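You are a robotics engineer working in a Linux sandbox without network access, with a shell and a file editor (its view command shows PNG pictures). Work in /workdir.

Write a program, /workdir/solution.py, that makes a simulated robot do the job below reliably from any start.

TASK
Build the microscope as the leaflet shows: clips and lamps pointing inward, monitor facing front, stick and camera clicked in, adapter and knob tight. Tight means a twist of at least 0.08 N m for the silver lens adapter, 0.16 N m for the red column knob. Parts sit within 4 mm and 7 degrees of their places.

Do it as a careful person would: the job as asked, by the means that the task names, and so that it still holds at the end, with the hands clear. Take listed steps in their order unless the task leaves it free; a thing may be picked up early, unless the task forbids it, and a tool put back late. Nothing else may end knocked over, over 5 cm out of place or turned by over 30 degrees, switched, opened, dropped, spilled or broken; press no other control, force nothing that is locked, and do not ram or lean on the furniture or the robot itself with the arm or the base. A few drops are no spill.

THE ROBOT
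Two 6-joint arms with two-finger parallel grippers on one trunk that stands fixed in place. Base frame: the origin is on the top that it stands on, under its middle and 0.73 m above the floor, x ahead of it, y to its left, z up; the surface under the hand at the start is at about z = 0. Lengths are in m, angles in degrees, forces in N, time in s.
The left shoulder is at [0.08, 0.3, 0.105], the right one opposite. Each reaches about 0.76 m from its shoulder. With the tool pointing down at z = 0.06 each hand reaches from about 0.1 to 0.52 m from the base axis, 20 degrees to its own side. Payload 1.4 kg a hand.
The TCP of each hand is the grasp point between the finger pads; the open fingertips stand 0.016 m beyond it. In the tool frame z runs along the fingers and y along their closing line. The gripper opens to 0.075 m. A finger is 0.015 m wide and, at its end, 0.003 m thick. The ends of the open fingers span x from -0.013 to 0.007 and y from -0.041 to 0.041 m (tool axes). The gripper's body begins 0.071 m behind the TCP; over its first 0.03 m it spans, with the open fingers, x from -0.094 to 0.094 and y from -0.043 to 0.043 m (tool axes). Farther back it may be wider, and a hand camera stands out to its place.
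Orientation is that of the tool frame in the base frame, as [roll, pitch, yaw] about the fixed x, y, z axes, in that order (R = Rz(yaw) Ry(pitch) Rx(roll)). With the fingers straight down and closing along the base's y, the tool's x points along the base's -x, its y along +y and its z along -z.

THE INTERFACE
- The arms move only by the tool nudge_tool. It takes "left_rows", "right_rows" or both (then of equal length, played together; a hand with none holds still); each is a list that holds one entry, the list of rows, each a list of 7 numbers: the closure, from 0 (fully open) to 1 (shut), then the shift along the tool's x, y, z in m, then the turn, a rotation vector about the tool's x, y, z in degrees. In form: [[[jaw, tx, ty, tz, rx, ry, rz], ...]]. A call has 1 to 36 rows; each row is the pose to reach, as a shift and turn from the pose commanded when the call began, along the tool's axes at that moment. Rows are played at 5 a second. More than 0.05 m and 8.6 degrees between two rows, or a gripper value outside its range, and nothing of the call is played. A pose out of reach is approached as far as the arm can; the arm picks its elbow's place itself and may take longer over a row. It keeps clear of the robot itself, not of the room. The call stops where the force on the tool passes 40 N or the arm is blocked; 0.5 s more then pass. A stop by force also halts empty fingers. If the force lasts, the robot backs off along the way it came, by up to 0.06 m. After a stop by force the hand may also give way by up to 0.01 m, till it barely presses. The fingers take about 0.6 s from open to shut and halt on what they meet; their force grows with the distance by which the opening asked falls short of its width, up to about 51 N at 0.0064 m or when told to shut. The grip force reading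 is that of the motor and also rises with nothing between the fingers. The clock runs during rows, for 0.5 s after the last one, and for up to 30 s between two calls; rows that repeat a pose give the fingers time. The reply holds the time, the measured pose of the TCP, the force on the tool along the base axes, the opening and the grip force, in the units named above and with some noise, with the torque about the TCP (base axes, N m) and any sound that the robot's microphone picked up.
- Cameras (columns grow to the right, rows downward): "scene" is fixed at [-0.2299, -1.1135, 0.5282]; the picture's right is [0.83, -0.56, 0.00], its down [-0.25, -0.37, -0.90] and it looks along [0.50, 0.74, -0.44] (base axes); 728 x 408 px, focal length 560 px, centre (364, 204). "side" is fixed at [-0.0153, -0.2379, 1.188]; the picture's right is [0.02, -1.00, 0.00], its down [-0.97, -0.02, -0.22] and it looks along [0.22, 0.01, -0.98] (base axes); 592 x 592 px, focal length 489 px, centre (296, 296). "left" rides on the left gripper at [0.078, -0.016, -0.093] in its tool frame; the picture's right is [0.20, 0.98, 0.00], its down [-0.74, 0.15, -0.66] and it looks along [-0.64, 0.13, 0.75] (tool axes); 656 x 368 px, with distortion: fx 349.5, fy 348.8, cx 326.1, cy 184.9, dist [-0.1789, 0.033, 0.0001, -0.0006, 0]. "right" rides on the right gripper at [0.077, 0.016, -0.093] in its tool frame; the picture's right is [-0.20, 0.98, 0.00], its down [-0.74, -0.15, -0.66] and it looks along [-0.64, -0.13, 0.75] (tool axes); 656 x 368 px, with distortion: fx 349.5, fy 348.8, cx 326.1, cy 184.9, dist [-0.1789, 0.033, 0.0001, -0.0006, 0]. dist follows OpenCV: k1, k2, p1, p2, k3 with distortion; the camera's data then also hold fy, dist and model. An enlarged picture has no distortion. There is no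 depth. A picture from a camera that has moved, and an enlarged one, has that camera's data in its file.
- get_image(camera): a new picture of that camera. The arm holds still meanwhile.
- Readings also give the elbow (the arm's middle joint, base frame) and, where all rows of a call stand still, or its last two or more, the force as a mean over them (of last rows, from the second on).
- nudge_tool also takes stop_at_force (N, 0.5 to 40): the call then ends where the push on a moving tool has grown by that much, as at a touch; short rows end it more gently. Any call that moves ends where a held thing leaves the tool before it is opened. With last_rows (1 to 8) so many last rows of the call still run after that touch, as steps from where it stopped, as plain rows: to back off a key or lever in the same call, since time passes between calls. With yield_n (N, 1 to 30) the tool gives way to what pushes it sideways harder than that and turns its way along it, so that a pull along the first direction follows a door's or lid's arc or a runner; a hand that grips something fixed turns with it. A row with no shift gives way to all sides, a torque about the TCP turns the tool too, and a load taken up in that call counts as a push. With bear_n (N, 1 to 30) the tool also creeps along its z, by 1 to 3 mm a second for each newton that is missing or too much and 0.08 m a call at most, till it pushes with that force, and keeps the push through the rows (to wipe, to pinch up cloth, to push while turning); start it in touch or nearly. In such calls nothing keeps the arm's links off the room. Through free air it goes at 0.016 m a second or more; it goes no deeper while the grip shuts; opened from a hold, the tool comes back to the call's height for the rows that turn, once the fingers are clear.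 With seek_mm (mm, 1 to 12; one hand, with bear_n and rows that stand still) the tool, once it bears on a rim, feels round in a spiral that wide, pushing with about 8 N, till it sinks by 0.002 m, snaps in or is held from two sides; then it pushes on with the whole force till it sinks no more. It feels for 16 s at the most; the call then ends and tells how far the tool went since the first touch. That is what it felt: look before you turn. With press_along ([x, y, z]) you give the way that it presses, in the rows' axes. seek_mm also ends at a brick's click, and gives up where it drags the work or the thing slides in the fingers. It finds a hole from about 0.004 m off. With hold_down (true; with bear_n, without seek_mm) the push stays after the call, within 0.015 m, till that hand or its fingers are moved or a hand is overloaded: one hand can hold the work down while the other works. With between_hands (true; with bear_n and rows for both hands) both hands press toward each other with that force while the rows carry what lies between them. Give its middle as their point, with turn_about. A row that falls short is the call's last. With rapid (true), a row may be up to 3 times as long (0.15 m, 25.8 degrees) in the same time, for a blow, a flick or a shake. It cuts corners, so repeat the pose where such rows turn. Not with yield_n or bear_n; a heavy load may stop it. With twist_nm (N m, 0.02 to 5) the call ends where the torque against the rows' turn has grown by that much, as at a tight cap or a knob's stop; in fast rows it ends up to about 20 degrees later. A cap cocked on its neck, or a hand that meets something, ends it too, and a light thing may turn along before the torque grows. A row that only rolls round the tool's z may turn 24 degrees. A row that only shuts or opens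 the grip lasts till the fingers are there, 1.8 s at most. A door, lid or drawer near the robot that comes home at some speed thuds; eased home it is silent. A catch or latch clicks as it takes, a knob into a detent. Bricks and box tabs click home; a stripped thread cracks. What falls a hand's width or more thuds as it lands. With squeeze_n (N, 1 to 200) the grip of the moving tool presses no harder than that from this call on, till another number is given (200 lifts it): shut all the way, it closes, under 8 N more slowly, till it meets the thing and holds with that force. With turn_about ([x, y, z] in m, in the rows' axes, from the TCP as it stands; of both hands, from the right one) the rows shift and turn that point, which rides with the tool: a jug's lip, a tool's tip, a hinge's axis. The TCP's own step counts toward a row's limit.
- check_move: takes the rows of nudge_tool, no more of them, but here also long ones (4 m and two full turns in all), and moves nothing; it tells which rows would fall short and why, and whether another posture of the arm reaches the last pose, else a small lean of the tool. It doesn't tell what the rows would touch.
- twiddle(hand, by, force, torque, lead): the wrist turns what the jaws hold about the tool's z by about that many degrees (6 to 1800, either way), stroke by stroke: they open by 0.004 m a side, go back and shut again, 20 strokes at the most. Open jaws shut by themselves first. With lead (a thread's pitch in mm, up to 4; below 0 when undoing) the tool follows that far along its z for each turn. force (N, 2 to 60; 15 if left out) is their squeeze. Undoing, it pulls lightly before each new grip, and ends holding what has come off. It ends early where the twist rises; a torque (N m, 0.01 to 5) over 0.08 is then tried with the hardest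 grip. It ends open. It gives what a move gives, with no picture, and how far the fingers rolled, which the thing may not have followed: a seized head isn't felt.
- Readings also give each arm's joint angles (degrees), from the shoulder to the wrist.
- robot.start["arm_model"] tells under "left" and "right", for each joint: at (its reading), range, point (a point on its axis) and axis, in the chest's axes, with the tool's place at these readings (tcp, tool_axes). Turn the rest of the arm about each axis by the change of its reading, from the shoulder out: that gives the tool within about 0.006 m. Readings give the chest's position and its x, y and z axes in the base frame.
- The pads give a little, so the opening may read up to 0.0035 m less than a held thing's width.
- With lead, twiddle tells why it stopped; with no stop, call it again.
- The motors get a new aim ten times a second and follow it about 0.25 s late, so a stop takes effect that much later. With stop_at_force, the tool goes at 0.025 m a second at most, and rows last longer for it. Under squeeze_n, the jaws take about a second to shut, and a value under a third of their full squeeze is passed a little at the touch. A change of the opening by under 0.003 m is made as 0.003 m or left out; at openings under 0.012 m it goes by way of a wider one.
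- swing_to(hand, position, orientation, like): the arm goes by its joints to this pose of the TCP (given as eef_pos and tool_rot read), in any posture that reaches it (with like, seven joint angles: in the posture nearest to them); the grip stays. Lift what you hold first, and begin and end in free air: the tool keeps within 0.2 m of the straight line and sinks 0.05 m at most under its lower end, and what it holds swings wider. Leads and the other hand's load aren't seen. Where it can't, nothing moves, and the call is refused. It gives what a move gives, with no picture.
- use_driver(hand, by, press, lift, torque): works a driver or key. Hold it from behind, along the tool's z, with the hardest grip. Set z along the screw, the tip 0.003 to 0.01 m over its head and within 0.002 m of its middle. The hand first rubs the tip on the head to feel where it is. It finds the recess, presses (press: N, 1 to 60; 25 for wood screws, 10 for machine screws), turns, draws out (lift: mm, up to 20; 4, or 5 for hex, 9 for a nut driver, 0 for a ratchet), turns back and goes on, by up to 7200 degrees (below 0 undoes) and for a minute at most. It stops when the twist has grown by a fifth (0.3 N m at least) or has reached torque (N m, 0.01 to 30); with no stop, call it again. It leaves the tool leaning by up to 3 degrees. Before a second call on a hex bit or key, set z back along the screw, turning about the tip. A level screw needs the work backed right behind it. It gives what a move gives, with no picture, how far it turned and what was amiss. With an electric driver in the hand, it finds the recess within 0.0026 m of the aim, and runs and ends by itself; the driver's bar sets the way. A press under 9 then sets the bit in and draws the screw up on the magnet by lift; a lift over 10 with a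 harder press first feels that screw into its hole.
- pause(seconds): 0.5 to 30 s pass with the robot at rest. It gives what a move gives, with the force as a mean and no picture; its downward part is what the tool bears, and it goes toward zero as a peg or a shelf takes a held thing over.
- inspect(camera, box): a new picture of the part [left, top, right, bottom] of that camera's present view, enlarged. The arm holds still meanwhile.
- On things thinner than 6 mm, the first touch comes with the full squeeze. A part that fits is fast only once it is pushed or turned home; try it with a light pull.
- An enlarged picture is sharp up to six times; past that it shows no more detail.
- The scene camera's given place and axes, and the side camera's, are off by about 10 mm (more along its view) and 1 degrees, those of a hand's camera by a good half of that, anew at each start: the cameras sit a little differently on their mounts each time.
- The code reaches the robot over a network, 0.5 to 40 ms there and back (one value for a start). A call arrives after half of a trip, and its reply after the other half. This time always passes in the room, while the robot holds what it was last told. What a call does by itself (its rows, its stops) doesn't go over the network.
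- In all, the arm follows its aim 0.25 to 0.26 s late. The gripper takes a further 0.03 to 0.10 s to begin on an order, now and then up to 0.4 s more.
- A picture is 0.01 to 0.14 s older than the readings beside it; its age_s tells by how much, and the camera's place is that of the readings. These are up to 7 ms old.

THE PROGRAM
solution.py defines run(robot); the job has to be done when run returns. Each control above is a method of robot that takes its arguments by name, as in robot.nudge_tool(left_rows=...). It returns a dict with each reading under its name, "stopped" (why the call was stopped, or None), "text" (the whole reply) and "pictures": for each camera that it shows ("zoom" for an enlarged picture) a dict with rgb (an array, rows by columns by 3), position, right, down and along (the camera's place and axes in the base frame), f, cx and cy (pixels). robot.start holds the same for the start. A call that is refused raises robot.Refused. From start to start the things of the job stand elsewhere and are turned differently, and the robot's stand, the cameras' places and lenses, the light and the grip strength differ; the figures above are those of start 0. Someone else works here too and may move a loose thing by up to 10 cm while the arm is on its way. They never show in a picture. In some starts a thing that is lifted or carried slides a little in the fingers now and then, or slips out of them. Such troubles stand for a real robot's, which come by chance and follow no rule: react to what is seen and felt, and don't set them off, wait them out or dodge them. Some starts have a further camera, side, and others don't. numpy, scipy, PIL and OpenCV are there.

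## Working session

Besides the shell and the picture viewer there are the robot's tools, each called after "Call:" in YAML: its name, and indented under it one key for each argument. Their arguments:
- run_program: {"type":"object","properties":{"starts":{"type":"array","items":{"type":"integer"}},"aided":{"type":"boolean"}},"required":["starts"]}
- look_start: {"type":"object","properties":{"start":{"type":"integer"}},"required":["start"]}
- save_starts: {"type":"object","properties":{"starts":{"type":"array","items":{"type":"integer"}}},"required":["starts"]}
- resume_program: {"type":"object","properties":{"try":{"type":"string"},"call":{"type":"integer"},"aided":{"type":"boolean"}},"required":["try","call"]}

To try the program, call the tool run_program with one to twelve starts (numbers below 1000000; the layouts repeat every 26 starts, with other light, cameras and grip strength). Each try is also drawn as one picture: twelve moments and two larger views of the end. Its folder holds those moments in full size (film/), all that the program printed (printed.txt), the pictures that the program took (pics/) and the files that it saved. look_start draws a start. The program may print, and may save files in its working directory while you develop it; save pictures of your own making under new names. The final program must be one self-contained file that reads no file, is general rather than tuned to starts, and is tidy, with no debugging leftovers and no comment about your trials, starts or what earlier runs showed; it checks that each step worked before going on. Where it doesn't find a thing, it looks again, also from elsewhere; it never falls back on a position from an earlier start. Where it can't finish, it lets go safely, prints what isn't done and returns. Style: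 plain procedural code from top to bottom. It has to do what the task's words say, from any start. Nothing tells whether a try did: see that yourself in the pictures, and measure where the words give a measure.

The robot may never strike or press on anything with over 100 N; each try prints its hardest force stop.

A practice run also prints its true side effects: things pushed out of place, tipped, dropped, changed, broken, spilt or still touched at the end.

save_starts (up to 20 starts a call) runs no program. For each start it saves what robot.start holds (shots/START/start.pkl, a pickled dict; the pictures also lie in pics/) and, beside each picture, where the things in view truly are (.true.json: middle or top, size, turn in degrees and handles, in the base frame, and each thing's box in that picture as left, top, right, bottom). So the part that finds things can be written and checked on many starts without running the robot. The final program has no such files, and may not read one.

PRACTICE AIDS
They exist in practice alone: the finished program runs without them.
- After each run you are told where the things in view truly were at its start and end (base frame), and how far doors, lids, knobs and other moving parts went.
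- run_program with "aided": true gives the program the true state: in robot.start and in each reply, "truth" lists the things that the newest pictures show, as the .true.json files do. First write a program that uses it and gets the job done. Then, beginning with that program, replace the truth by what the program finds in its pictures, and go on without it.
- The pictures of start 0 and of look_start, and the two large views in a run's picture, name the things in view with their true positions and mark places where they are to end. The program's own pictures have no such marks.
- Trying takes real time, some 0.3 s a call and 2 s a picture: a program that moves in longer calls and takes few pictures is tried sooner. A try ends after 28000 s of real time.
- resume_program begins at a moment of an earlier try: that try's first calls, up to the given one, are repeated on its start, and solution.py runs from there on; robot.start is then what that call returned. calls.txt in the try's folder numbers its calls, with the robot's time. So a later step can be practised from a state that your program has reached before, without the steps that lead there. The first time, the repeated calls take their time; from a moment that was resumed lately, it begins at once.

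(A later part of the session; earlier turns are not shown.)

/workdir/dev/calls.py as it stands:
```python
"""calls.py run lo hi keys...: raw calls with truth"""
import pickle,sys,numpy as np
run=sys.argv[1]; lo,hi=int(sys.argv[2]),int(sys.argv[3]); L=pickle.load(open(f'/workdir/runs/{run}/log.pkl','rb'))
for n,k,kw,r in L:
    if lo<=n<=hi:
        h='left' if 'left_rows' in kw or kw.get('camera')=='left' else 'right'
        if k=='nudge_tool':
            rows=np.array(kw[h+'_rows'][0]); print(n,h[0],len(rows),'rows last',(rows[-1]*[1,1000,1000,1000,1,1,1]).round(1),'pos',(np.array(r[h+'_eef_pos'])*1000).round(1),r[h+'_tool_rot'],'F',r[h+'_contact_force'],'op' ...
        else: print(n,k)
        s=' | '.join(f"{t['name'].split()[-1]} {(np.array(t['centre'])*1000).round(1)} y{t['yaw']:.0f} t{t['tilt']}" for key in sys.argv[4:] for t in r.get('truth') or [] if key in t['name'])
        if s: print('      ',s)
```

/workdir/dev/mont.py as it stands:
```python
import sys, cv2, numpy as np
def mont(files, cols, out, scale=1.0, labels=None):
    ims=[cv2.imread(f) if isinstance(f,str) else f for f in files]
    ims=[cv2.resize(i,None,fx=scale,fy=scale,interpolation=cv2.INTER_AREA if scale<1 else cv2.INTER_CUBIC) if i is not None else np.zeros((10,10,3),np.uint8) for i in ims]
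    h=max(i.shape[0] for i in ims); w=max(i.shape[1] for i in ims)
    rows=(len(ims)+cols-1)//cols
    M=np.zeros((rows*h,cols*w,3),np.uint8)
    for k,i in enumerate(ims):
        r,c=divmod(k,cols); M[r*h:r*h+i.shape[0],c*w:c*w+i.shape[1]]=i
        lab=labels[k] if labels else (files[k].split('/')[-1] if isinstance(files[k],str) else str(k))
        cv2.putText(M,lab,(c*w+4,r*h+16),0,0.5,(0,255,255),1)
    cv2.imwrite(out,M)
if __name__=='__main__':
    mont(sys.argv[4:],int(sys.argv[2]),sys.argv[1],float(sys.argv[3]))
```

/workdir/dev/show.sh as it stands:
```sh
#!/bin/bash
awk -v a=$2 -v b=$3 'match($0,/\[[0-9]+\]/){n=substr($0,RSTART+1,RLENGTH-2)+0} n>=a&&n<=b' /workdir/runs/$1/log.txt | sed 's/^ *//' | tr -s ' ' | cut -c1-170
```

```bash
cd /workdir; sh dev/show.sh 037_start31 962 1000 | cut -c1-200 | grep -v "^File\|^~\|^def"; python3 dev/calls.py 037_start31 984 991 camera monitor | cut -c1-250; python3 dev/calls.py 037_start54 900 903 monitor holder | cut -c1-250
```

```text
[963] r monitor 0.37 d=[-0. -1.1 -0.3 -0.7 -0.1 0.1] err=[-0.7 0.3 0.2] tilt=[ 0.8 -1. ] yaw=-0.4
[963] r monitor 0.38 d=[-0. -1.3 0.5 -0.2 -0.1 0.1] err=[-0.3 -0.2 0.5] tilt=[ 0.3 -0.5] yaw=-0.3
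[963] r monitor 0.35 d=[-0.3 -1.8 4.5 -1.2 -0.1 0.2] err=[-0.3 -0.5 -4. ] tilt=[ 0.4 -0.6] yaw=-0.3
[963] r monitor 0.11 d=[-0. -1.4 0.3 -1.4 -0. 0. ] err=[ -0.5 0.1 -17.2] tilt=[ 0.4 -0.4] yaw=-0.4
[963] r monitor 0.38 d=[-0. -1.2 -0.4 -0.7 -0.1 0.1] err=[-0.6 0.2 0.1] tilt=[ 0.7 -0.9] yaw=-0.3
[963] load True [-1.2 -0.1 -0.3 -0.1 0.5 -0.1]
[965] r monitor 0.42 d=[ 0.1 1. -0.5 -0.1 -0.1 0.2] err=[29. 19.2 21.2] tilt=[-42.1 -27.9] yaw=6.5
[965] r monitor 0.43 d=[ 0.1 0.2 -0.3 0.1 -0.1 0.2] err=[29.2 19.1 21.1] tilt=[-42.3 -27.7] yaw=6.6
[965] r monitor 0.41 d=[ 0. 0.3 2.8 -0.2 -0.2 0.2] err=[29.8 19.4 20.6] tilt=[-42.2 -27.9] yaw=6.6
[965] r monitor 0.26 d=[-0.4 -0.9 1. -0.8 0.1 0.2] err=[34.6 21.7 17.5] tilt=[-42.5 -27.3] yaw=6.6
[965] r monitor 0.43 d=[ 0.1 0.9 -0.5 -0.3 -0.1 0.2] err=[29.1 19.1 21.2] tilt=[-42.2 -27.8] yaw=6.6
[965] load True [-0. 0. 0.2 -0.1 0.4 -0.2]
[968] l monitor 0.74 d=[ 4. 1.4 1. -0.1 0.1 3. ] err=[28.9 21. 26.1] tilt=[-42.2 -27.7] yaw=12.7
[970] l monitor 0.48 d=[ 2.9 -1. -1.6 0.1 0.5 3.4] err=[31.6 22.1 28. ] tilt=[-41.9 -27.6] yaw=19.0
[974] l monitor 0.21 d=[ 0.5 1.4 -0.3 0.1 -0.2 -0.1] err=[29.2 22.2 25.1] tilt=[-42.2 -27.8] yaw=17.0
[974] l monitor 0.21 d=[ 0.5 1.4 -0.5 0. -0.2 -0.1] err=[29.4 22.2 25. ] tilt=[-42.2 -27.8] yaw=16.9
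[974] l monitor 0.21 d=[ 0.4 0.7 1.1 -0.1 -0.1 -0.1] err=[30.9 23.9 23.5] tilt=[-42.3 -27.6] yaw=16.9
[974] l monitor 0.17 d=[-0.1 0.6 3.1 -0.9 0.1 -0.1] err=[31.7 25.8 21.9] tilt=[-42.7 -26.9] yaw=16.8
[974] l monitor 0.23 d=[ 0.5 1.5 1. -2.1 -0.2 -0. ] err=[28.2 21.6 25.7] tilt=[-43.5 -26.1] yaw=17.2
[974] load True [-0. 0. 0. -0. -0. -0.]
[974] close_on l tool [219.05 -79.69 222.62] q [ -85. -3. 60. -160. -27. 67.] F [-0.2, 1.6, 1.5] M [0.28, 0.25, -0.19] open 14.0 t 1673.0
[977] l monitor 0.36 d=[ 0.3 -0.2 -0.3 0.4 -0.1 -0.1] err=[30. 19.6 24.4] tilt=[-42. -27.9] yaw=15.9
[977] l monitor 0.38 d=[ 0.1 0. -1.3 -0.5 -0. -0.1] err=[30.6 20.2 23.7] tilt=[-42.5 -27.2] yaw=15.9
[977] l monitor 0.47 d=[-0.5 -0.2 -0.2 0. 0.2 -0.5] err=[32. 22.4 21.5] tilt=[-42.2 -27.5] yaw=15.0
[977] l monitor 0.49 d=[-0.5 -1.8 2.1 -1.2 0.1 -0.5] err=[33.7 23.2 20.6] tilt=[-42.9 -26.6] yaw=15.1
[977] l monitor 0.49 d=[-0.4 -2.1 2.4 -1.1 0. -0.5] err=[33.7 22.8 20.9] tilt=[-42.9 -26.7] yaw=15.1
[977] load True [ 7. -0. -3.1 0.5 -1.2 -0.1]
[978] PLAN monitor 0.47 l+95
[978] saved held14
[978] seat [93.2 0. 5. 0. 0. 90. ]
[978] hover 30
[980] l monitor 0.57 d=[-0.4 -1.6 1.3 -0.6 0.1 -0.2] err=[-3.8 0.8 -3.5] tilt=[ 1.8 -3.5] yaw=0.7
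[980] l monitor 0.55 d=[-0.4 -0.2 -1.4 0.1 0.2 -0.2] err=[-3.6 1. 0.2] tilt=[ 2. -5.3] yaw=0.8
[980] l monitor 0.31 d=[-0.3 -1.2 1.3 -0.8 -0. -0.2] err=[ -4. 1.1 -12.4] tilt=[ 1.6 -3.3] yaw=0.7
[980] l monitor 0.25 d=[-0.2 -0.3 -0.1 0.2 -0. -0.2] err=[ -4.2 2.1 -22.8] tilt=[ 1.7 -4.3] yaw=0.8
[980] l monitor 0.56 d=[-0.5 -0.7 4.5 0.1 0.3 -0.1] err=[-3.8 1.5 -0.2] tilt=[ 2. -4.2] yaw=0.8
[980] load True [ 6.3 -0.2 -2.1 0.2 -1.7 -0.1]
[981] l bracket 0.00 d=[ 0. -0. 0. 0. 0. -0.] err=[0.2 0.5 0.8] tilt=[ 0. -2.5] yaw=1.2
[986] l monitor 0.44 d=[-0.1 0. -0.1 -0. 0. 0. ] err=[-3. 0.7 -5.6] tilt=[-0. -2.7] yaw=0.2
[986] l monitor 0.42 d=[-0.2 0.9 0.9 -0.2 -0. -0.2] err=[-3.2 1.8 0.7] tilt=[-0. -4.2] yaw=0.0
[986] l monitor 0.25 d=[-0.1 0.5 -0.1 0. 0. 0. ] err=[ -3. 1.1 -14.6] tilt=[-0. -2.7] yaw=0.2
[986] l monitor 0.19 d=[-0. 0.2 -0.1 -0. 0. -0. ] err=[ -2.9 0.9 -23.6] tilt=[-0. -2.7] yaw=0.2
[986] l monitor 0.48 d=[-0.1 -5.2 7.1 -5.4 -0.1 -0.1] err=[-3. -4.9 1.3] tilt=[-0.1 2.7] yaw=0.0
[986] load True [ 6.4 -0.1 -2.2 -0. -1.8 -0. ]
[987] l bracket 0.67 d=[ 0.2 -1.3 -0.8 0.1 -0. 0.2] err=[-1.1 0.4 -0. ] tilt=[-0.1 -2.5] yaw=1.4
[989] heard: pop, thud
[989] wiped [-2. 1.9 1. 2.6 2.2 -1. ] [-7.3, 11.6, -4.0] q [-55. 54. -49. -94. 35. -2.]
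[990] engage True [ -4.1 0.9 -20.9 3.4 3. -1.1]
[991] stopped in row 2 (left hand): the force on the tool changed by as much as was asked; the commanded pose now lies on the row's line, as far along as the tool got sto
[991] to -1.5 [-3.6 0.8 0.2 3.2 3. -1. ] [1.8, -2.5, 2.7]
[992] slide_home True [-5.3 0.5 -4.6 3.2 3.2 -1.2]
[996] l bracket 0.68 d=[-0.4 -0.9 -0.1 0.2 -0.1 -1.1] err=[-0.6 -0.1 1.8] tilt=[-0.2 -2.4] yaw=0.1
[997] l monitor 0.67 d=[-0.2 -0. -0. 0. -0.3 -0.1] err=[-0.3 0. -2.1] tilt=[-0.5 -2.4] yaw=-0.1
[997] l monitor 0.75 d=[-0.2 0.5 3.6 -0.1 0.1 -0.1] err=[-0.3 0.4 1.5] tilt=[-0.1 -2.3] yaw=-0.1
[997] on parent monitor [-0.2 -0. -0. 0. -0.3 -0.1]
[997] GAP monitor 0.09 err=[ 2.7 -0.3 -2.3] tilt=[ 0. -2.5] yaw=1.2
[997] clear_view left ('first clip',) 0.83
[999] l first clip 0.50 d=[ 0.8 -1.1 -0.1 -0.1 -0. -0.1] err=[-1.2 -1.5 -0.1] tilt=[0.1 0. ] yaw=4.1
[999] tongue (-4.9, 'err=[-1.3 -1.5 -0.1] tilt=[ 0.1 -0. ] yaw=-0.8')
[999] CLIP first clip -5.0 true err=[-0.2 -0.7 -0. ] tilt=[0. 0.] yaw=4.2
[999] clear_view left ('second clip',) 0.82
984 l 1 rows last [ 1.  -4.8  3.8 -1.9 -0.3 -0.1  0.1] pos [ 375.3 -316.8  295.4] [47.1, 82.0, -43.4] F [-5.8, 8.2, -5.3] op 0.0137   t 1692.5
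       camera [ 288. -270.  189.] y48 t2 | bracket [ 382. -335.  183.] y-91 t1 | monitor [ 385. -364.  240.] y-90 t4
985 l 1 rows last [ 1.  -1.1 -1.5  2.3 -0.3 -0.5  0.4] pos [ 374.7 -318.5  294.2] [47.6, 82.0, -42.9] F [-6.8, 10.3, -4.2] op 0.0137   t 1693.2
       camera [ 288. -270.  189.] y48 t2 | bracket [ 382. -335.  183.] y-91 t1 | monitor [ 386. -364.  239.] y-90 t4
986 inspect
       camera [ 288. -270.  189.] y48 t2 | bracket [ 382. -335.  183.] y-91 t1 | monitor [ 386. -364.  239.] y-90 t4
987 inspect
       camera [ 288. -270.  189.] y48 t2 | bracket [ 382. -335.  183.] y-91 t1 | monitor [ 386. -364.  239.] y-90 t4
988 l 3 rows last [  1.  -14.   -3.3  -3.2  -0.1  -1.4   0.9] pos [ 374.  -318.7  294.2] [46.2, 81.3, -44.0] F [8.6, -10.3, 2.4] op 0.0137   t 1695.5
       camera [ 288. -270.  189.] y48 t2 | bracket [ 382. -335.  183.] y-91 t1 | monitor [ 386. -365.  237.] y-90 t4
989 l 18 rows last [ 1.  48.3  0.4 -1.4  1.6  6.1 -5. ] pos [ 376.2 -321.   276.4] [52.5, 85.2, -38.8] F [-7.3, 11.6, -4.0] op 0.0137  pop, thud t 1699.6
       camera [ 167. -184.   21.] y-111 t90 | bracket [ 382. -334.  182.] y-91 t2 | monitor [ 383. -366.  220.] y-91 t7
990 l 4 rows last [ 1.  66.3 -4.  -2.5  0.2  9.1 -6.6] pos [ 375.4 -323.3  272. ] [54.4, 86.3, -37.1] F [1.6, -3.2, 6.3] op 0.0137   t 1701.0
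       camera [ 167. -184.   21.] y-111 t90 | bracket [ 382. -334.  180.] y-91 t3 | monitor [ 383. -367.  217.] y-91 t8
991 l 3 rows last [  1.  -80.7  -4.4  -7.   -0.2 -10.2   7.6] pos [ 375.8 -322.9  275.9] [51.3, 86.1, -40.1] F [1.8, -2.5, 2.7] op 0.0137 stopped in row 2 (left hand): the force on the tool changed by as much as was asked; the commanded pose now lies
       camera [ 167. -184.   21.] y-111 t90 | bracket [ 382. -334.  181.] y-91 t2 | monitor [ 383. -367.  218.] y-91 t7
900 inspect
       bracket [ 332. -385.  183.] y-91 t1 | monitor [ 433. -433.   40.] y-15 t0
901 r 3 rows last [0.6 0.  0.  0.  0.  0.  0. ] pos [ 317.3 -318.8  242.9] [-179.9, 26.5, 176.9] F [-0.3, 0.2, -0.9] op 0.0297   t 1596.2
       bracket [ 332. -385.  183.] y-91 t1 | monitor [ 433. -433.   40.] y-15 t0
902 r 26 rows last [   0.6  -49.  -114.5  221.6    5.5  -13.    10.4] pos [ 474.  -450.6  103.7] [-178.3, 46.8, 166.3] F [-4.2, 1.6, 7.0] op 0.0297   t 1604.7
       bracket [ 332. -385.  183.] y-91 t1 | monitor [ 432. -438.   41.] y-15 t7 | holder [ 500. -584.    9.] y-99 t0 | holder [ 500. -584.    9.] y-99 t0
903 inspect
       bracket [ 332. -385.  183.] y-91 t1 | monitor [ 432. -438.   41.] y-15 t7 | holder [ 500. -584.    9.] y-99 t0 | holder [ 500. -584.    9.] y-99 t0
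```

```bash
cd /workdir; ls runs/037_start52/fits | awk -F_ '$1>=212 && $1<=232' | tr '\n' ' '; ls runs/037_start54/fits | awk -F_ '$1>=900 && $1<=925' | tr '\n' ' '; python3 dev/mont.py /tmp/a.png 3 0.7 runs/037_start52/fits/0214_stick.jpg runs/037_start52/fits/0225_stick.jpg runs/037_start52/fits/0231_stick.jpg runs/037_start54/fits/0903_monitor.jpg runs/037_start54/fits/0904_trouble.jpg runs/037_start62/fits/0265_trouble.jpg; grep -h "monitor\|stand" runs/037_start54/log.txt | head -5 | cut -c1-200; python3 dev/calls.py 037_start62 256 264 clip | cut -c1-330
```

```text
0212_stick.jpg 0214_stick.jpg 0225_stick.jpg 0228_holder.jpg 0231_stick.jpg 0232_trouble.jpg 0900_knob.jpg 0903_monitor.jpg 0904_trouble.jpg 0909_base.jpg 0911_base.jpg 0913_base.jpg 0924_trouble.jpg stand [ 501.17 -584.78   -0.04    0.13   -0.04   -8.93] 
monitor [ 501.17 -584.79    4.96    0.13   -0.04   -8.93] err=[ 1.2  0.2 -0. ] tilt=[-0.  -0.1] yaw=0.1
   [599] PLAN monitor 0.73 r+42_
   [602] r monitor 0.45 d=[ 0.4 -4.8  0.2 -0.2 -0.1 -0.4] err=[ 0.8 -4.6  0.2] tilt=[-0.1  0.1] yaw=-0.4
   [604] r monitor 0.45 d=[-0.1 -0.6 -0.3 -0.1  0.1  0. ] err=[ 0.6 -5.1 -0.2] tilt=[-0.   0.2] yaw=-0.4
256 inspect
       clip [120. 231.   7.] y-93 t0 | clip [289. -37.  37.] y-91 t0
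257 r 6 rows last [  1.   16.5  -2.5 -24.5   0.4  -0.1   0.3] pos [121.6 236.6  29.5] [-176.4, -36.3, 146.2] F [-1.1, -0.8, -1.1] op 0.0131   t 550.0
       clip [118. 226.  13.] y-93 t2 | clip [289. -37.  37.] y-91 t0
258 inspect
       clip [118. 226.  13.] y-93 t2 | clip [289. -37.  37.] y-91 t0
259 r 36 rows last [   1.  -124.5 -138.6 -278.9  -87.    33.7  134.9] pos [121.6 236.7  29.7] [-176.5, -36.3, 146.2] F [-0.9, -0.8, -2.7] op 0.0131   t 551.1
       clip [118. 227.  13.] y-93 t2 | clip [289. -37.  37.] y-91 t0
260 inspect
       clip [118. 227.  13.] y-93 t2 | clip [289. -37.  37.] y-91 t0
261 inspect
       clip [118. 227.  13.] y-93 t2 | clip [289. -37.  37.] y-91 t0
262 r 36 rows last [   1.  -150.3 -127.1 -115.2  -14.4    6.9   33.4] pos [217.2  42.9  57.7] [-168.1, -41.8, 106.9] F [3.6, 4.5, 0.6] op 0.0131   t 559.7
       clip [205.  36.  48.] y-126 t10 | clip [298. -34.  37.] y-50 t0
263 r 36 rows last [   1.  -149.3  -45.3  -30.    43.5  -35.3 -149.7] pos [154.7 -98.7  16.2] [166.6, 8.8, -100.3] F [-12.8, 2.4, 27.8] op 0.0129   t 567.4
       clip [160. -87.  13.] y7 t52 | clip [307.  -1.  41.] y-64 t9
264 r 27 rows last [  1.  -11.2 -82.9 -71.9  12.3  35.3 -65.3] pos [ 153.  -104.2   19. ] [171.6, 9.9, -77.1] F [-1.7, -1.4, 3.1] op 0.0131 stopped in row 5 (right hand): the force on the tool passed its limit at 40 N (the readings are from after the stop); the commanded pose is now the measured one  t 568.8
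       clip [157. -90.  13.] y30 t52 | clip [307.  -1.  41.] y-64 t9
```

View /tmp/a.png

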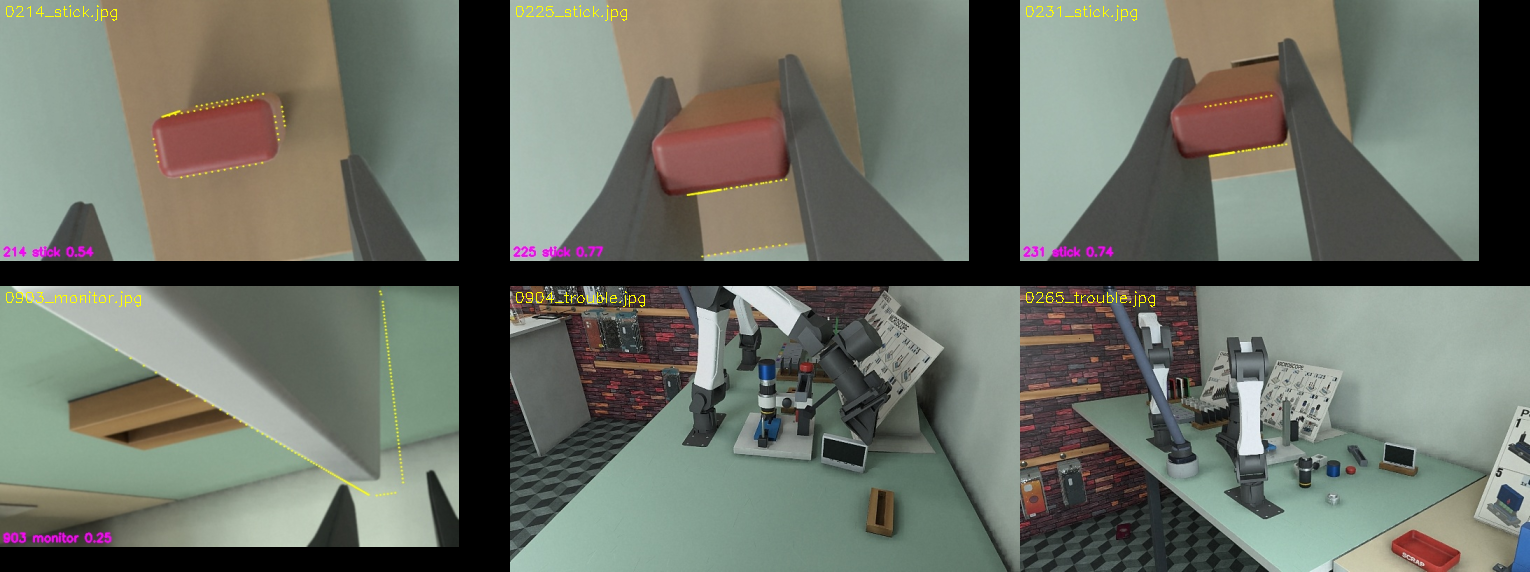

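```bash
cd /workdir; wc -l src/*.py; cat src/50_move.py | cut -c1-200
```

```text
    93 src/10_head.py
    90 src/20_shapes.py
   156 src/30_kit.py
   189 src/40_arm.py
   168 src/50_move.py
   169 src/60_sight.py
   486 src/70_look.py
   240 src/80_plan.py
   444 src/90_hands.py
   157 src/95_build.py
  2192 total
# ---------------------------------------------------------------------------------------------------
# Moving
# ---------------------------------------------------------------------------------------------------

CRUISING_HEIGHT = 0.11                                            # over the tallest loose part


def read_pose(reply, hand):
    turn = Rotation.from_euler("xyz", reply[hand + "_tool_rot"], degrees=True)
    return pose(reply[hand + "_eef_pos"], turn.as_rotvec())


def take_readings(job, reply):
    for arm in job.arms.values():
        arm.read = joints_for(arm.stated, read_pose(reply, arm.hand))
        arm.joints = true_joints(arm, arm.read)
        arm.opening = reply[arm.hand + "_opening"] / MM


def tool(arm):
    return tool_pose(arm, arm.joints)


def send(arm, rows, **options):
    reply = arm.job.robot.nudge_tool(**{arm.hand + "_rows": [np.array(rows).tolist()]}, **options)
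    take_readings(arm.job, reply)
    heard = str(reply.get("heard"))
    arm.job.snaps += len(re.findall("snap|click", heard)) - heard.count("pop")
    return reply


def dead_band(arm, joints):
    """How far each joint trails its aim. The shoulder sticks more when it bears much."""
    return DEAD_BAND + 0.1 * DEG * np.maximum(0, np.abs(gravity_torques(arm, joints)) - 8)


def play(arm, path, lean=0, **options):
    """Plays rows of true joints. Each joint's aim is led by its dead band in the way that it moves, and by lean."""
    band = dead_band(arm, path[-1])
    lead, last, aims = np.clip(arm.aim - arm.read, -band, band), arm.read, [arm.aim]
    for joints, extra in zip(read_joints(arm, np.array(path)), np.broadcast_to(lean, np.shape(path))):
        lead, last = np.clip(lead + 4 * (joints - last), -band, band), joints
        aims += list(joint_line(arm, aims[-1], np.clip(joints + lead + extra, LOWEST, HIGHEST), 0.04))
    for first in range(1, len(aims), 36):
        steps = to_vector(inv(tool_pose(arm.stated, arm.aim)) @ tool_pose(arm.stated, np.array(aims[first:first + 36])))
        reply = send(arm, [[1 - arm.jaw / FULL_OPENING, *step[:3], *step[3:] / DEG] for step in steps], **options)
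        if reply["stopped"] or "out of reach" in reply["text"]:
            arm.aim = arm.read if reply["stopped"] else arm.read + present_lean(arm, reply)
            break
        arm.aim = aims[first + len(steps) - 1]
    return reply


def play_freely(arm, path):
    """Plays rows that should touch nothing. There the aim can be no farther off than the joints' friction explains."""
    if play(arm, path)["stopped"]:
        raise Trouble("the arm was stopped on its way")
    band = 1.5 * dead_band(arm, arm.joints)
    arm.aim = arm.read + np.clip(arm.aim - arm.read, -band, band)


def set_jaw(arm, opening, **options):
    """Moves the fingers alone."""
    if opening == arm.jaw and not options:
        return
    arm.jaw = float(np.clip(opening, 0, FULL_OPENING))
    row = [1 - arm.jaw / FULL_OPENING, 0, 0, 0, 0, 0, 0]
    send(arm, [row] * 3, **options)


def joint_line(arm, start, goal, step=0.03):
    """Rows from start to goal, straight in the joints."""
    T = tool_pose(arm, np.linspace(start, goal, 9))
    moves = to_vector(inv(T[:-1]) @ T[1:])
    longest = max(np.linalg.norm(moves[:, :3], axis=1).max() / step, np.linalg.norm(moves[:, 3:], axis=1).max() / (3.5 * step))
    return np.linspace(start, goal, 2 + int(8 * longest))[1:]


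def nearest_joints(arm, T, start):
    """The joints within the limits that come nearest to a tool pose; the tool leans sooner than it leaves its place."""
    exact = joints_for(arm, T)
    if joint_room(arm, exact) > 0:
        return exact
    low, high = LOWEST + arm.offsets + DEG, HIGHEST + arm.offsets - DEG
    return least_squares(lambda joints: to_vector(inv(T) @ tool_pose(arm, joints)) * (1, 1, 1, 0.02, 0.02, 0.02) / MM,
                         np.clip(start, low, high), bounds=(low, high), max_nfev=15).x


def straight_line(arm, goal, step=0.01):
    """Rows that take the tool straight to a pose, or as near as the joints allow."""
    start = tool(arm)
    move = to_vector(inv(start) @ goal)
    count = 1 + int(max(np.linalg.norm(move[:3]) / step, np.linalg.norm(move[3:]) / (5 * step)))
    path = [arm.joints]
    for T in start @ from_vector(np.linspace(0 * move, move, count + 1)[1:]):
        path.append(nearest_joints(arm, T, path[-1]))
    return np.array(path[1:])


def glide(arm, goal, step=0.01, within=None):
    """Goes straight to a pose and, given a tolerance in mm, corrects until the tool is that near."""
    for _ in range(9):
        play_freely(arm, straight_line(arm, goal, step))
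        miss = to_vector(inv(tool(arm)) @ goal)
        if not within or np.linalg.norm(miss * [1, 1, 1, 0.06, 0.06, 0.06]) < within * MM:
            return
    if np.linalg.norm(miss[:3]) > (5 + within) * MM:
        raise Trouble("the hand does not get to its place")


def obstacles(arm):
    return {name: T for name, T in arm.job.places.items() if not (arm.load and name == arm.load.name)}


def room_at(arm, joints):
    return clearance(arm, joints, arm.opening, obstacles(arm), arm.load, beside=other_arm(arm).joints)


def route(arm, goal, widening=0.03):
    """Corners of a free way to the goal's joints, well over the table, found by growing a tree from either end."""
    if not np.isfinite(goal).all():
        raise Trouble("a pose is out of reach")
    rng, ends = arm.job.rng, np.array([arm.joints, goal])
    at_ends = room_at(arm, ends)

    def free(a, b):
        path = joint_line(arm, a, b, 0.012)
        from_ends = np.linalg.norm(path[:, None] - ends, axis=-1)
        wanted = np.minimum(0.015, (at_ends - 1.5 * MM + widening * from_ends).min(1))
        return (room_at(arm, path) > wanted).all()

    def above(end):
        centres, radii = placed_balls(arm, end, arm.opening, arm.load)
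        missing = CRUISING_HEIGHT - (centres[:, 2] - radii).min()
        higher = nearest_joints(arm, raised(tool_pose(arm, end), missing), end) if missing > 0.01 else end
        return [end, higher] if missing > 0.01 and swing_is_safe(higher) and free(end, higher) else [end]

    leaving, arriving = above(ends[0]), above(ends[1])[::-1]
    if free(leaving[-1], arriving[0]):
        return leaving[1:] + arriving
    trees = [[leaving[-1:]], [arriving[:1]]]
    for trial in range(600):
        mine, theirs = trees[trial % 2], trees[1 - trial % 2]
        branch = mine[rng.integers(len(mine))]
        pull = rng.uniform() * (theirs[0][0] - branch[-1]) * rng.integers(2)
        corner = branch[-1] + pull + 0.6 * rng.uniform(0.25, 1) ** 2 * (rng.normal(size=6) * 0.6 - [0, 0.5, 0.5, 0, 0, 0])
        corner = np.clip(corner, LOWEST + arm.offsets + 3 * DEG, HIGHEST + arm.offsets - 3 * DEG)
        if swing_is_safe(corner) and free(branch[-1], corner):
            mine.append(branch + [corner])
            for other in sorted(theirs, key=lambda b: np.linalg.norm(b[-1] - corner))[:2]:
                if free(corner, other[-1]):
                    way = (mine[-1] + other[::-1])[::1 if trial % 2 == 0 else -1]
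                    for i in range(len(way) - 2, 0, -1):
                        if free(way[i - 1], way[i + 1]):
                            del way[i]
                    return leaving[1:] + way[1:-1] + arriving
    if widening < 0.005:
        raise Trouble("no free way was found")
    return route(arm, goal, widening / 3)


def travel(arm, goal):
    corners = [arm.joints] + route(arm, goal)
    play_freely(arm, np.vstack([joint_line(arm, a, b) for a, b in zip(corners, corners[1:])] + [goal]))


def rise(arm, height=0.3):
    play_freely(arm, straight_line(arm, raised(tool(arm), max(0, height - tool(arm)[2, 3])), 0.015))
```

```bash
cd /workdir; cat src/90_hands.py | cut -c1-200 | sed -n 1,330p
```

```text
# ---------------------------------------------------------------------------------------------------
# Taking parts, passing them on and letting them go
# ---------------------------------------------------------------------------------------------------

SEEN = 0.27                                                       # share of its edges by which a thing counts as seen


def doubt(arm, guess, shift, turn):
    """Covariance of a pose from its own deviations along the base's axes and from those of the camera."""
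    return spread(shift, turn, level_frame(guess)) + spread(1.5, 0.35, inv(guess) @ camera_pose(arm, arm.joints))


def sight(arm, name, guesses, *covers):
    """The pose of a thing in a new picture, or None. Further guesses and wider covariances have to fit clearly better."""
    guesses = np.reshape(guesses, (-1, 4, 4))
    corners = apply(guesses, shape_of(name).corners).reshape(-1, 3)
    pic, best, best_score = photograph(arm, np.vstack([corners + 8 * MM, corners - 8 * MM])), None, SEEN / 1.2
    for cover in covers:
        poses, scores, _ = zip(*[measure(pic, name, guess, cover) for guess in guesses])
        i = np.argmax(scores - 0.06 * np.sign(np.arange(len(scores))))
        guesses = guesses[i:i + 1]
        if scores[i] > 1.2 * best_score:
            best, best_score = poses[i], scores[i]
        if best_score > 0.75:
            break
    return best


def tongue_turn(arm, name, guess):
    """By how many degrees a clip is turned from a pose, going by a new picture; None if that does not tell."""
    pic = photograph(arm, apply(guess @ YAWS, [(0.032, 0, 0), (0.01, 0, 0.016)]).reshape(-1, 3))
    seen = find_tongue(pic, name, measure(pic, name, guess, doubt(arm, guess, 0.7, 0.3))[0])
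    return None if seen is None else yaw_of(inv(guess) @ seen)


def backed(T, distance):
    return T @ pose(-distance * UP)


def held_pose(arm):
    return tool(arm) @ arm.load.pose


def holds(arm, width):
    """Whether the shut fingers are as far apart as a part of this width would keep them."""
    return width - 4.5 < arm.opening < width + 2


def come_in(arm, name, place, grip, opening, skew=(0, 0)):
    """Brings the open hand round a part, looking at it on the way."""
    in_air, standing = arm_holding(arm.job, name), holder_round(arm.job, name)
    shift, turn = (3, 3, 1), (0.3, 0.3, 0.7 if standing else 3)
    if has_fallen(arm.job, name) and name not in arm.job.done.values():
        shift, turn = (3, 3, 2.5), 1 if in_air else 2.5

    def aim(back):
        return backed(above_floor(skewed(place @ grip, *skew), 0 if in_air else floor_under(name, place), opening), back)

    set_jaw(arm, opening)
    joints = joints_for(arm, np.array([aim(back) for back in (0.1, 0.07, 0.035, 0)]))
    usable = joint_room(arm, joints[:3]) > 0
    usable[usable] = room_at(arm, joints[:3][usable]) > 4 * MM
    travel(arm, joints[0] if usable.all() else joints[1] if usable[1:].all() else nearest_joints(arm, aim(0.035), joints[3]))
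    for back in (0.035, 0):
        place = sight(arm, name, place, doubt(arm, place, shift, turn))
        if place is None:
            raise Trouble(f"the {name} is not where it was")
        glide(arm, aim(back), within=5 if back else 1.2)


def close_on(arm, name, grip, width):
    set_jaw(arm, 0)
    if not holds(arm, width):
        raise Trouble(f"the {name} is not between the fingers")
    spin = tongue_turn(arm, name, tool(arm) @ inv(grip)) if kind_of(name) == "clip" else None
    grip = at(yaw=-spin) @ grip if spin else grip
    arm.load = Record(name=name, grip=grip, first_grip=grip, width=width, pose=inv(grip))
    see_load(arm)


def along_fingers(load):
    """A held part's pose, keeping only the change that sliding along the fingers' faces explains."""
    return from_vector(to_vector(load.pose @ load.first_grip) * (1, 0, 1, 0, 1, 0)) @ inv(load.first_grip)


def see_load(arm):
    """Finds how the part sits in the fingers, where it may have slid or turned."""
    load = arm.load
    if not holds(arm, load.width):
        raise Trouble(f"the {load.name} slipped out")
    guess, down = along_fingers(load), tool(arm)[2, :3] * (-1, 0, -1)
    covers = [spread((slide, 0.4, slide), (0.4, turn, 0.4), inv(guess) @ pose(PAD)) for slide, turn in ((2.5, 3), (5, 12))]
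    guesses = [guess, inv(load.first_grip), pose(9 * MM * down) @ guess, pose(18 * MM * down) @ guess]
    seen = sight(arm, load.name, tool(arm) @ guesses, *covers)
    if seen is not None:
        load.pose = inv(tool(arm)) @ seen
    slid = to_vector(pose(-PAD) @ load.pose @ load.first_grip @ pose(PAD))
    has_slid = np.linalg.norm(slid[:3]) > 4 * MM or np.linalg.norm(slid[3:]) > 6 * DEG
    load.grip = inv(along_fingers(load)) if has_slid else load.first_grip
    arm.job.places[load.name] = held_pose(arm)


def let_go(arm):
    """Opens the fingers as wide as there is room for, and draws them back."""
    width, start, arm.load = arm.load.width, tool(arm), None
    way = joints_for(arm, start @ BACK)
    room = [clearance(arm, way, width + extra, obstacles(arm), enough=3.5 * MM).min() for extra in OPENINGS]
    set_jaw(arm, width + OPENINGS[np.argmax(np.array(room) > max(room) - 0.5 * MM)])
    glide(arm, backed(start, 0.035))


def turned_about(T, point, yaws):
    """A pose turned about the vertical through a point, by each of some angles in degrees."""
    return pose(point, np.multiply.outer(yaws, DEG * UP)) @ pose(-point) @ T


def draw_out(arm, holder):
    """Works the held part out of a holder. If the holder comes along, both are put back."""
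    job, name, start, count = arm.job, arm.load.name, tool(arm), np.arange(1, 13)
    seat, rest = job.contents[holder].pop(name), job.places[holder]
    way = raised(turned_about(start, held_pose(arm)[:3, 3], 3 * np.sin(count * np.pi / 2)), 1.5 * MM * count)
    play_freely(arm, [joints for joints in joints_for(arm, way) if joint_room(arm, joints) > 0] or [arm.joints])
    glide(arm, raised(start, 0.03), step=0.005)
    pic = photograph(arm, apply(rest, 1.1 * SHAPES[holder].corners))
    _, resting, _ = measure(pic, holder, rest, doubt(arm, rest, (3, 3, 0.5), (0.3, 0.3, 3)))
    _, hanging, _ = measure(pic, holder, held_pose(arm) @ inv(seat), spread(2.5, (7, 3, 3), seat))
    if hanging < 1.5 * max(resting, SEEN):
        return
    glide(arm, start, step=0.005)
    if (tool(arm) - start)[2, 3] > 4 * MM:
        return glide(arm, raised(start, 0.03), step=0.005)
    press(arm, 0)
    let_go(arm)
    job.contents[holder][name] = seat
    job.missing.append(name)
    raise Trouble(f"the {holder} comes along with the {name}")


def height_over(arm, goal):
    return (inv(goal) @ held_pose(arm))[2, 3]


def move_to_height(arm, goal, height):
    """Moves the part straight up or down to a height over its seat, unless it meets something."""
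    play(arm, straight_line(arm, raised(tool(arm), height - height_over(arm, goal)), 0.004), stop_at_force=12)


def lift_clear(arm):
    """Raises the held part off the next step's seat, if it is there."""
    for step in steps_left(arm.job)[:1]:
        seat = arm.job.places[step.parent] @ step.seat
        if np.linalg.norm((held_pose(arm) - seat)[:2, 3]) < 0.02 and height_over(arm, seat) < step.depth + 0.015:
            move_to_height(arm, seat, step.depth + 0.02)


def take(plan):
    """Picks a part up. Until it is in the hand it counts as missing."""
    arm, name, job = plan.arm, plan.name, plan.arm.job
    make_room(arm)
    job.missing.append(name)
    come_in(arm, name, plan.place, plan.grip, plan.width + WIDER + abs(plan.skew[0]), plan.skew)
    close_on(arm, name, plan.grip, plan.width)
    job.missing.remove(name)
    if holder_round(job, name):
        draw_out(arm, holder_round(job, name))
    else:
        glide(arm, raised(tool(arm), 0.03), step=0.005)
        lift_clear(arm)
    see_load(arm)


def hovering(arm, place):
    """The joints that hold the part as high over a place as there is room for, up to 3 cm."""
    joints = joints_for(arm, raised(place, MM * np.arange(0, 31, 5)) @ inv(arm.load.pose))
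    good = joint_room(arm, joints) > 0
    good[good] = room_at(arm, joints[good]) > 0
    return joints[np.flatnonzero(good).max(initial=0)]


def hand_over(giver, move):
    name = giver.load.name
    make_room(giver)
    travel(giver, joints_for(giver, move.place @ inv(giver.load.pose)))
    see_load(giver)
    come_in(move.taker, name, held_pose(giver), move.grip, move.width + WIDER)
    close_on(move.taker, name, move.grip, move.width)
    let_go(giver)
    see_load(move.taker)
    park(giver)


def press(arm, force):
    """Pushes the held part straight down with a force; with none, the arm relaxes where it is."""
    lean = lean_for(arm, arm.joints, held_pose(arm)[:3, 3], -force * UP)
    play(arm, [arm.joints] * 4, np.linspace(arm.aim - arm.read, lean, 5)[1:])


def put_down(arm, rest):
    """Stands the held part on the table."""
    travel(arm, hovering(arm, raised(rest, 5 * MM)))
    see_load(arm)
    glide(arm, raised(rest, 3 * MM) @ inv(arm.load.pose))
    for force in (3, 3, 0):
        press(arm, force)
    arm.job.places[arm.load.name] = rest
    let_go(arm)


# ---------------------------------------------------------------------------------------------------
# Putting parts in
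# ---------------------------------------------------------------------------------------------------

def see_parent(arm, parent):
    guess = arm.job.places[parent]
    shift, turn = {"base": (0.5, 0.1), "holder": ((3, 3, 0.5), (0.3, 0.3, 2))}.get(parent, (0.5, (0.7, 0.7, 1.3)))
    return sight(arm, parent, guess, doubt(arm, guess, shift, turn))


def see_on_parent(arm, name, parent, *deviations):
    """The pose of a part in the frame of the thing that takes it, as seen from where the arm is, or None."""
    under, places = see_parent(arm, parent), arm.job.places
    if under is None:
        return None
    guess = under @ inv(places[parent]) @ places[name]
    seen = sight(arm, name, guess, *[spread(shift, turn, level_frame(guess)) for shift, turn in deviations])
    return None if seen is None else inv(under) @ seen


def goal_seen_by_other(arm, parent, seat):
    """The seat's pose as the other hand's camera finds it beside the held part, or None."""
    helper, name = other_arm(arm), arm.load.name
    arm.job.places[name] = held_pose(arm)
    joints, share = clear_view(helper, (name, parent))
    if share < 0.1:
        return None
    travel(helper, joints)
    seen = see_on_parent(helper, name, parent, (2, 1), (4, 5))
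    park(helper)
    return None if seen is None else held_pose(arm) @ inv(seen) @ seat


def line_up(arm, step, seat, helped):
    """Holds the part just over its seat, correcting by sight. Gives the seat's pose."""
    for _ in range(4):
        see_load(arm)
        parent = see_parent(arm, step.parent)
        goal = (arm.job.places[step.parent] if parent is None else parent) @ seat
        over = raised(goal, step.depth + 3 * MM)
        if np.linalg.norm(to_vector(inv(over) @ held_pose(arm)) * [1, 1, 0.5, 0.06, 0.06, 0.06]) < 2.5 * MM:
            break
        glide(arm, over @ inv(arm.load.pose), within=1.2)
    better = goal_seen_by_other(arm, step.parent, seat) if helped or (parent is None and step.parent != "base") else None
    if better is None:
        return goal
    glide(arm, raised(better, step.depth + 3 * MM) @ inv(arm.load.pose), within=1.2)
    return better


def wipe(arm, goal, reach, push):
    """Wipes the part to and fro over its seat under a light push, each time in another direction, so that it drops in."""
    count = np.arange(1, 19)
    angles = arm.job.rng.uniform(0, np.pi) + count * np.pi / len(count)
    ways = np.sin(count * np.pi / 3)[:, None] * np.c_[np.cos(angles), np.sin(angles), 0 * angles]
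    places = raised(goal, height_over(arm, goal)) @ pose(reach * ways, np.outer(np.sin(1.3 * count), DEG * UP))
    path = joints_for(arm, places @ inv(arm.load.pose))
    if np.isfinite(path).all():
        play(arm, path, lean_for(arm, path, places[0, :3, 3], 1.2 * ways - push * UP))


def engage(arm, step, goal, leeway):
    """Feels for the seat with the part's end. Tells whether it has dropped in."""
    play(arm, straight_line(arm, raised(goal, step.depth - 2 * MM) @ inv(arm.load.pose), 0.002))
    middle = goal
    for reach in (2, 2.7, 3.4):
        wipe(arm, middle, reach * MM, 2.5)
        middle = pose((goal - held_pose(arm))[:3, 3] * (0.5, 0.5, 0)) @ middle
        press(arm, 6)
        if height_over(arm, goal) < step.depth - step.free + leeway:
            return True
        press(arm, 1)
    return False


def slide_home(arm, step, goal):
    """Lowers the part until it rests on its seat, working it free where it sticks. Tells whether it got there."""
    for attempt in range(4):
        move_to_height(arm, goal, -1.5 * MM)
        press(arm, 4)
        if height_over(arm, goal) < min(0.3 * step.depth, (2 + attempt) * MM):
            return True
        wipe(arm, goal, 1.5 * MM, 4)
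    return False


def click_in(arm, snaps):
    """Pushes harder and harder until one more snap is heard, unless the part skids away. Tells whether it snapped in."""
    start = tool(arm)
    for force in range(10, 35, 4):
        if arm.job.snaps > snaps or np.linalg.norm((tool(arm) - start)[:2, 3]) > (2 + 0.3 * force) * MM:
            break
        press(arm, force)
    return arm.job.snaps > snaps


def stroke_range(arm, joints_at):
    """The widest stretch of turns, round the present one, that the arm has room for."""
    yaws = np.arange(-75, 76, 5)
    joints = joints_at(yaws)
    good = joint_room(arm, joints) > 3 * DEG
    good[good] = clearance(arm, joints[good], arm.load.width + LOOSER, obstacles(arm)) > 3 * MM
    blocked = np.r_[-80, yaws[~good], 80]
    return blocked[blocked > 0].min() - 5, blocked[blocked < 0].max() + 5


def twist_of(reply, arm, axis):
    """The clockwise twist that the hand puts on a part."""
    lever = (tool(arm) - axis)[:3, 3]
    return (reply[arm.hand + "_wrist_torque"] + np.cross(lever, reply[arm.hand + "_contact_force"])) @ axis[:3, 2]


def screw(arm, step, goal):
    """Runs a part down its thread stroke by stroke. Tells whether the twist has grown by as much as is wanted."""
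    (whole, wanted), load = step.thread, arm.load
    start, yaw, turned, running, ending = (inv(goal) @ held_pose(arm))[:3, 3], 0, 0, [], []

    def joints_at(yaws):
        place = start * (1, 1, max(0, 1 - turned / whole))
        return joints_for(arm, goal @ pose(place, np.outer(yaws, DEG * UP)) @ inv(load.pose))

    def grip_anew():
```

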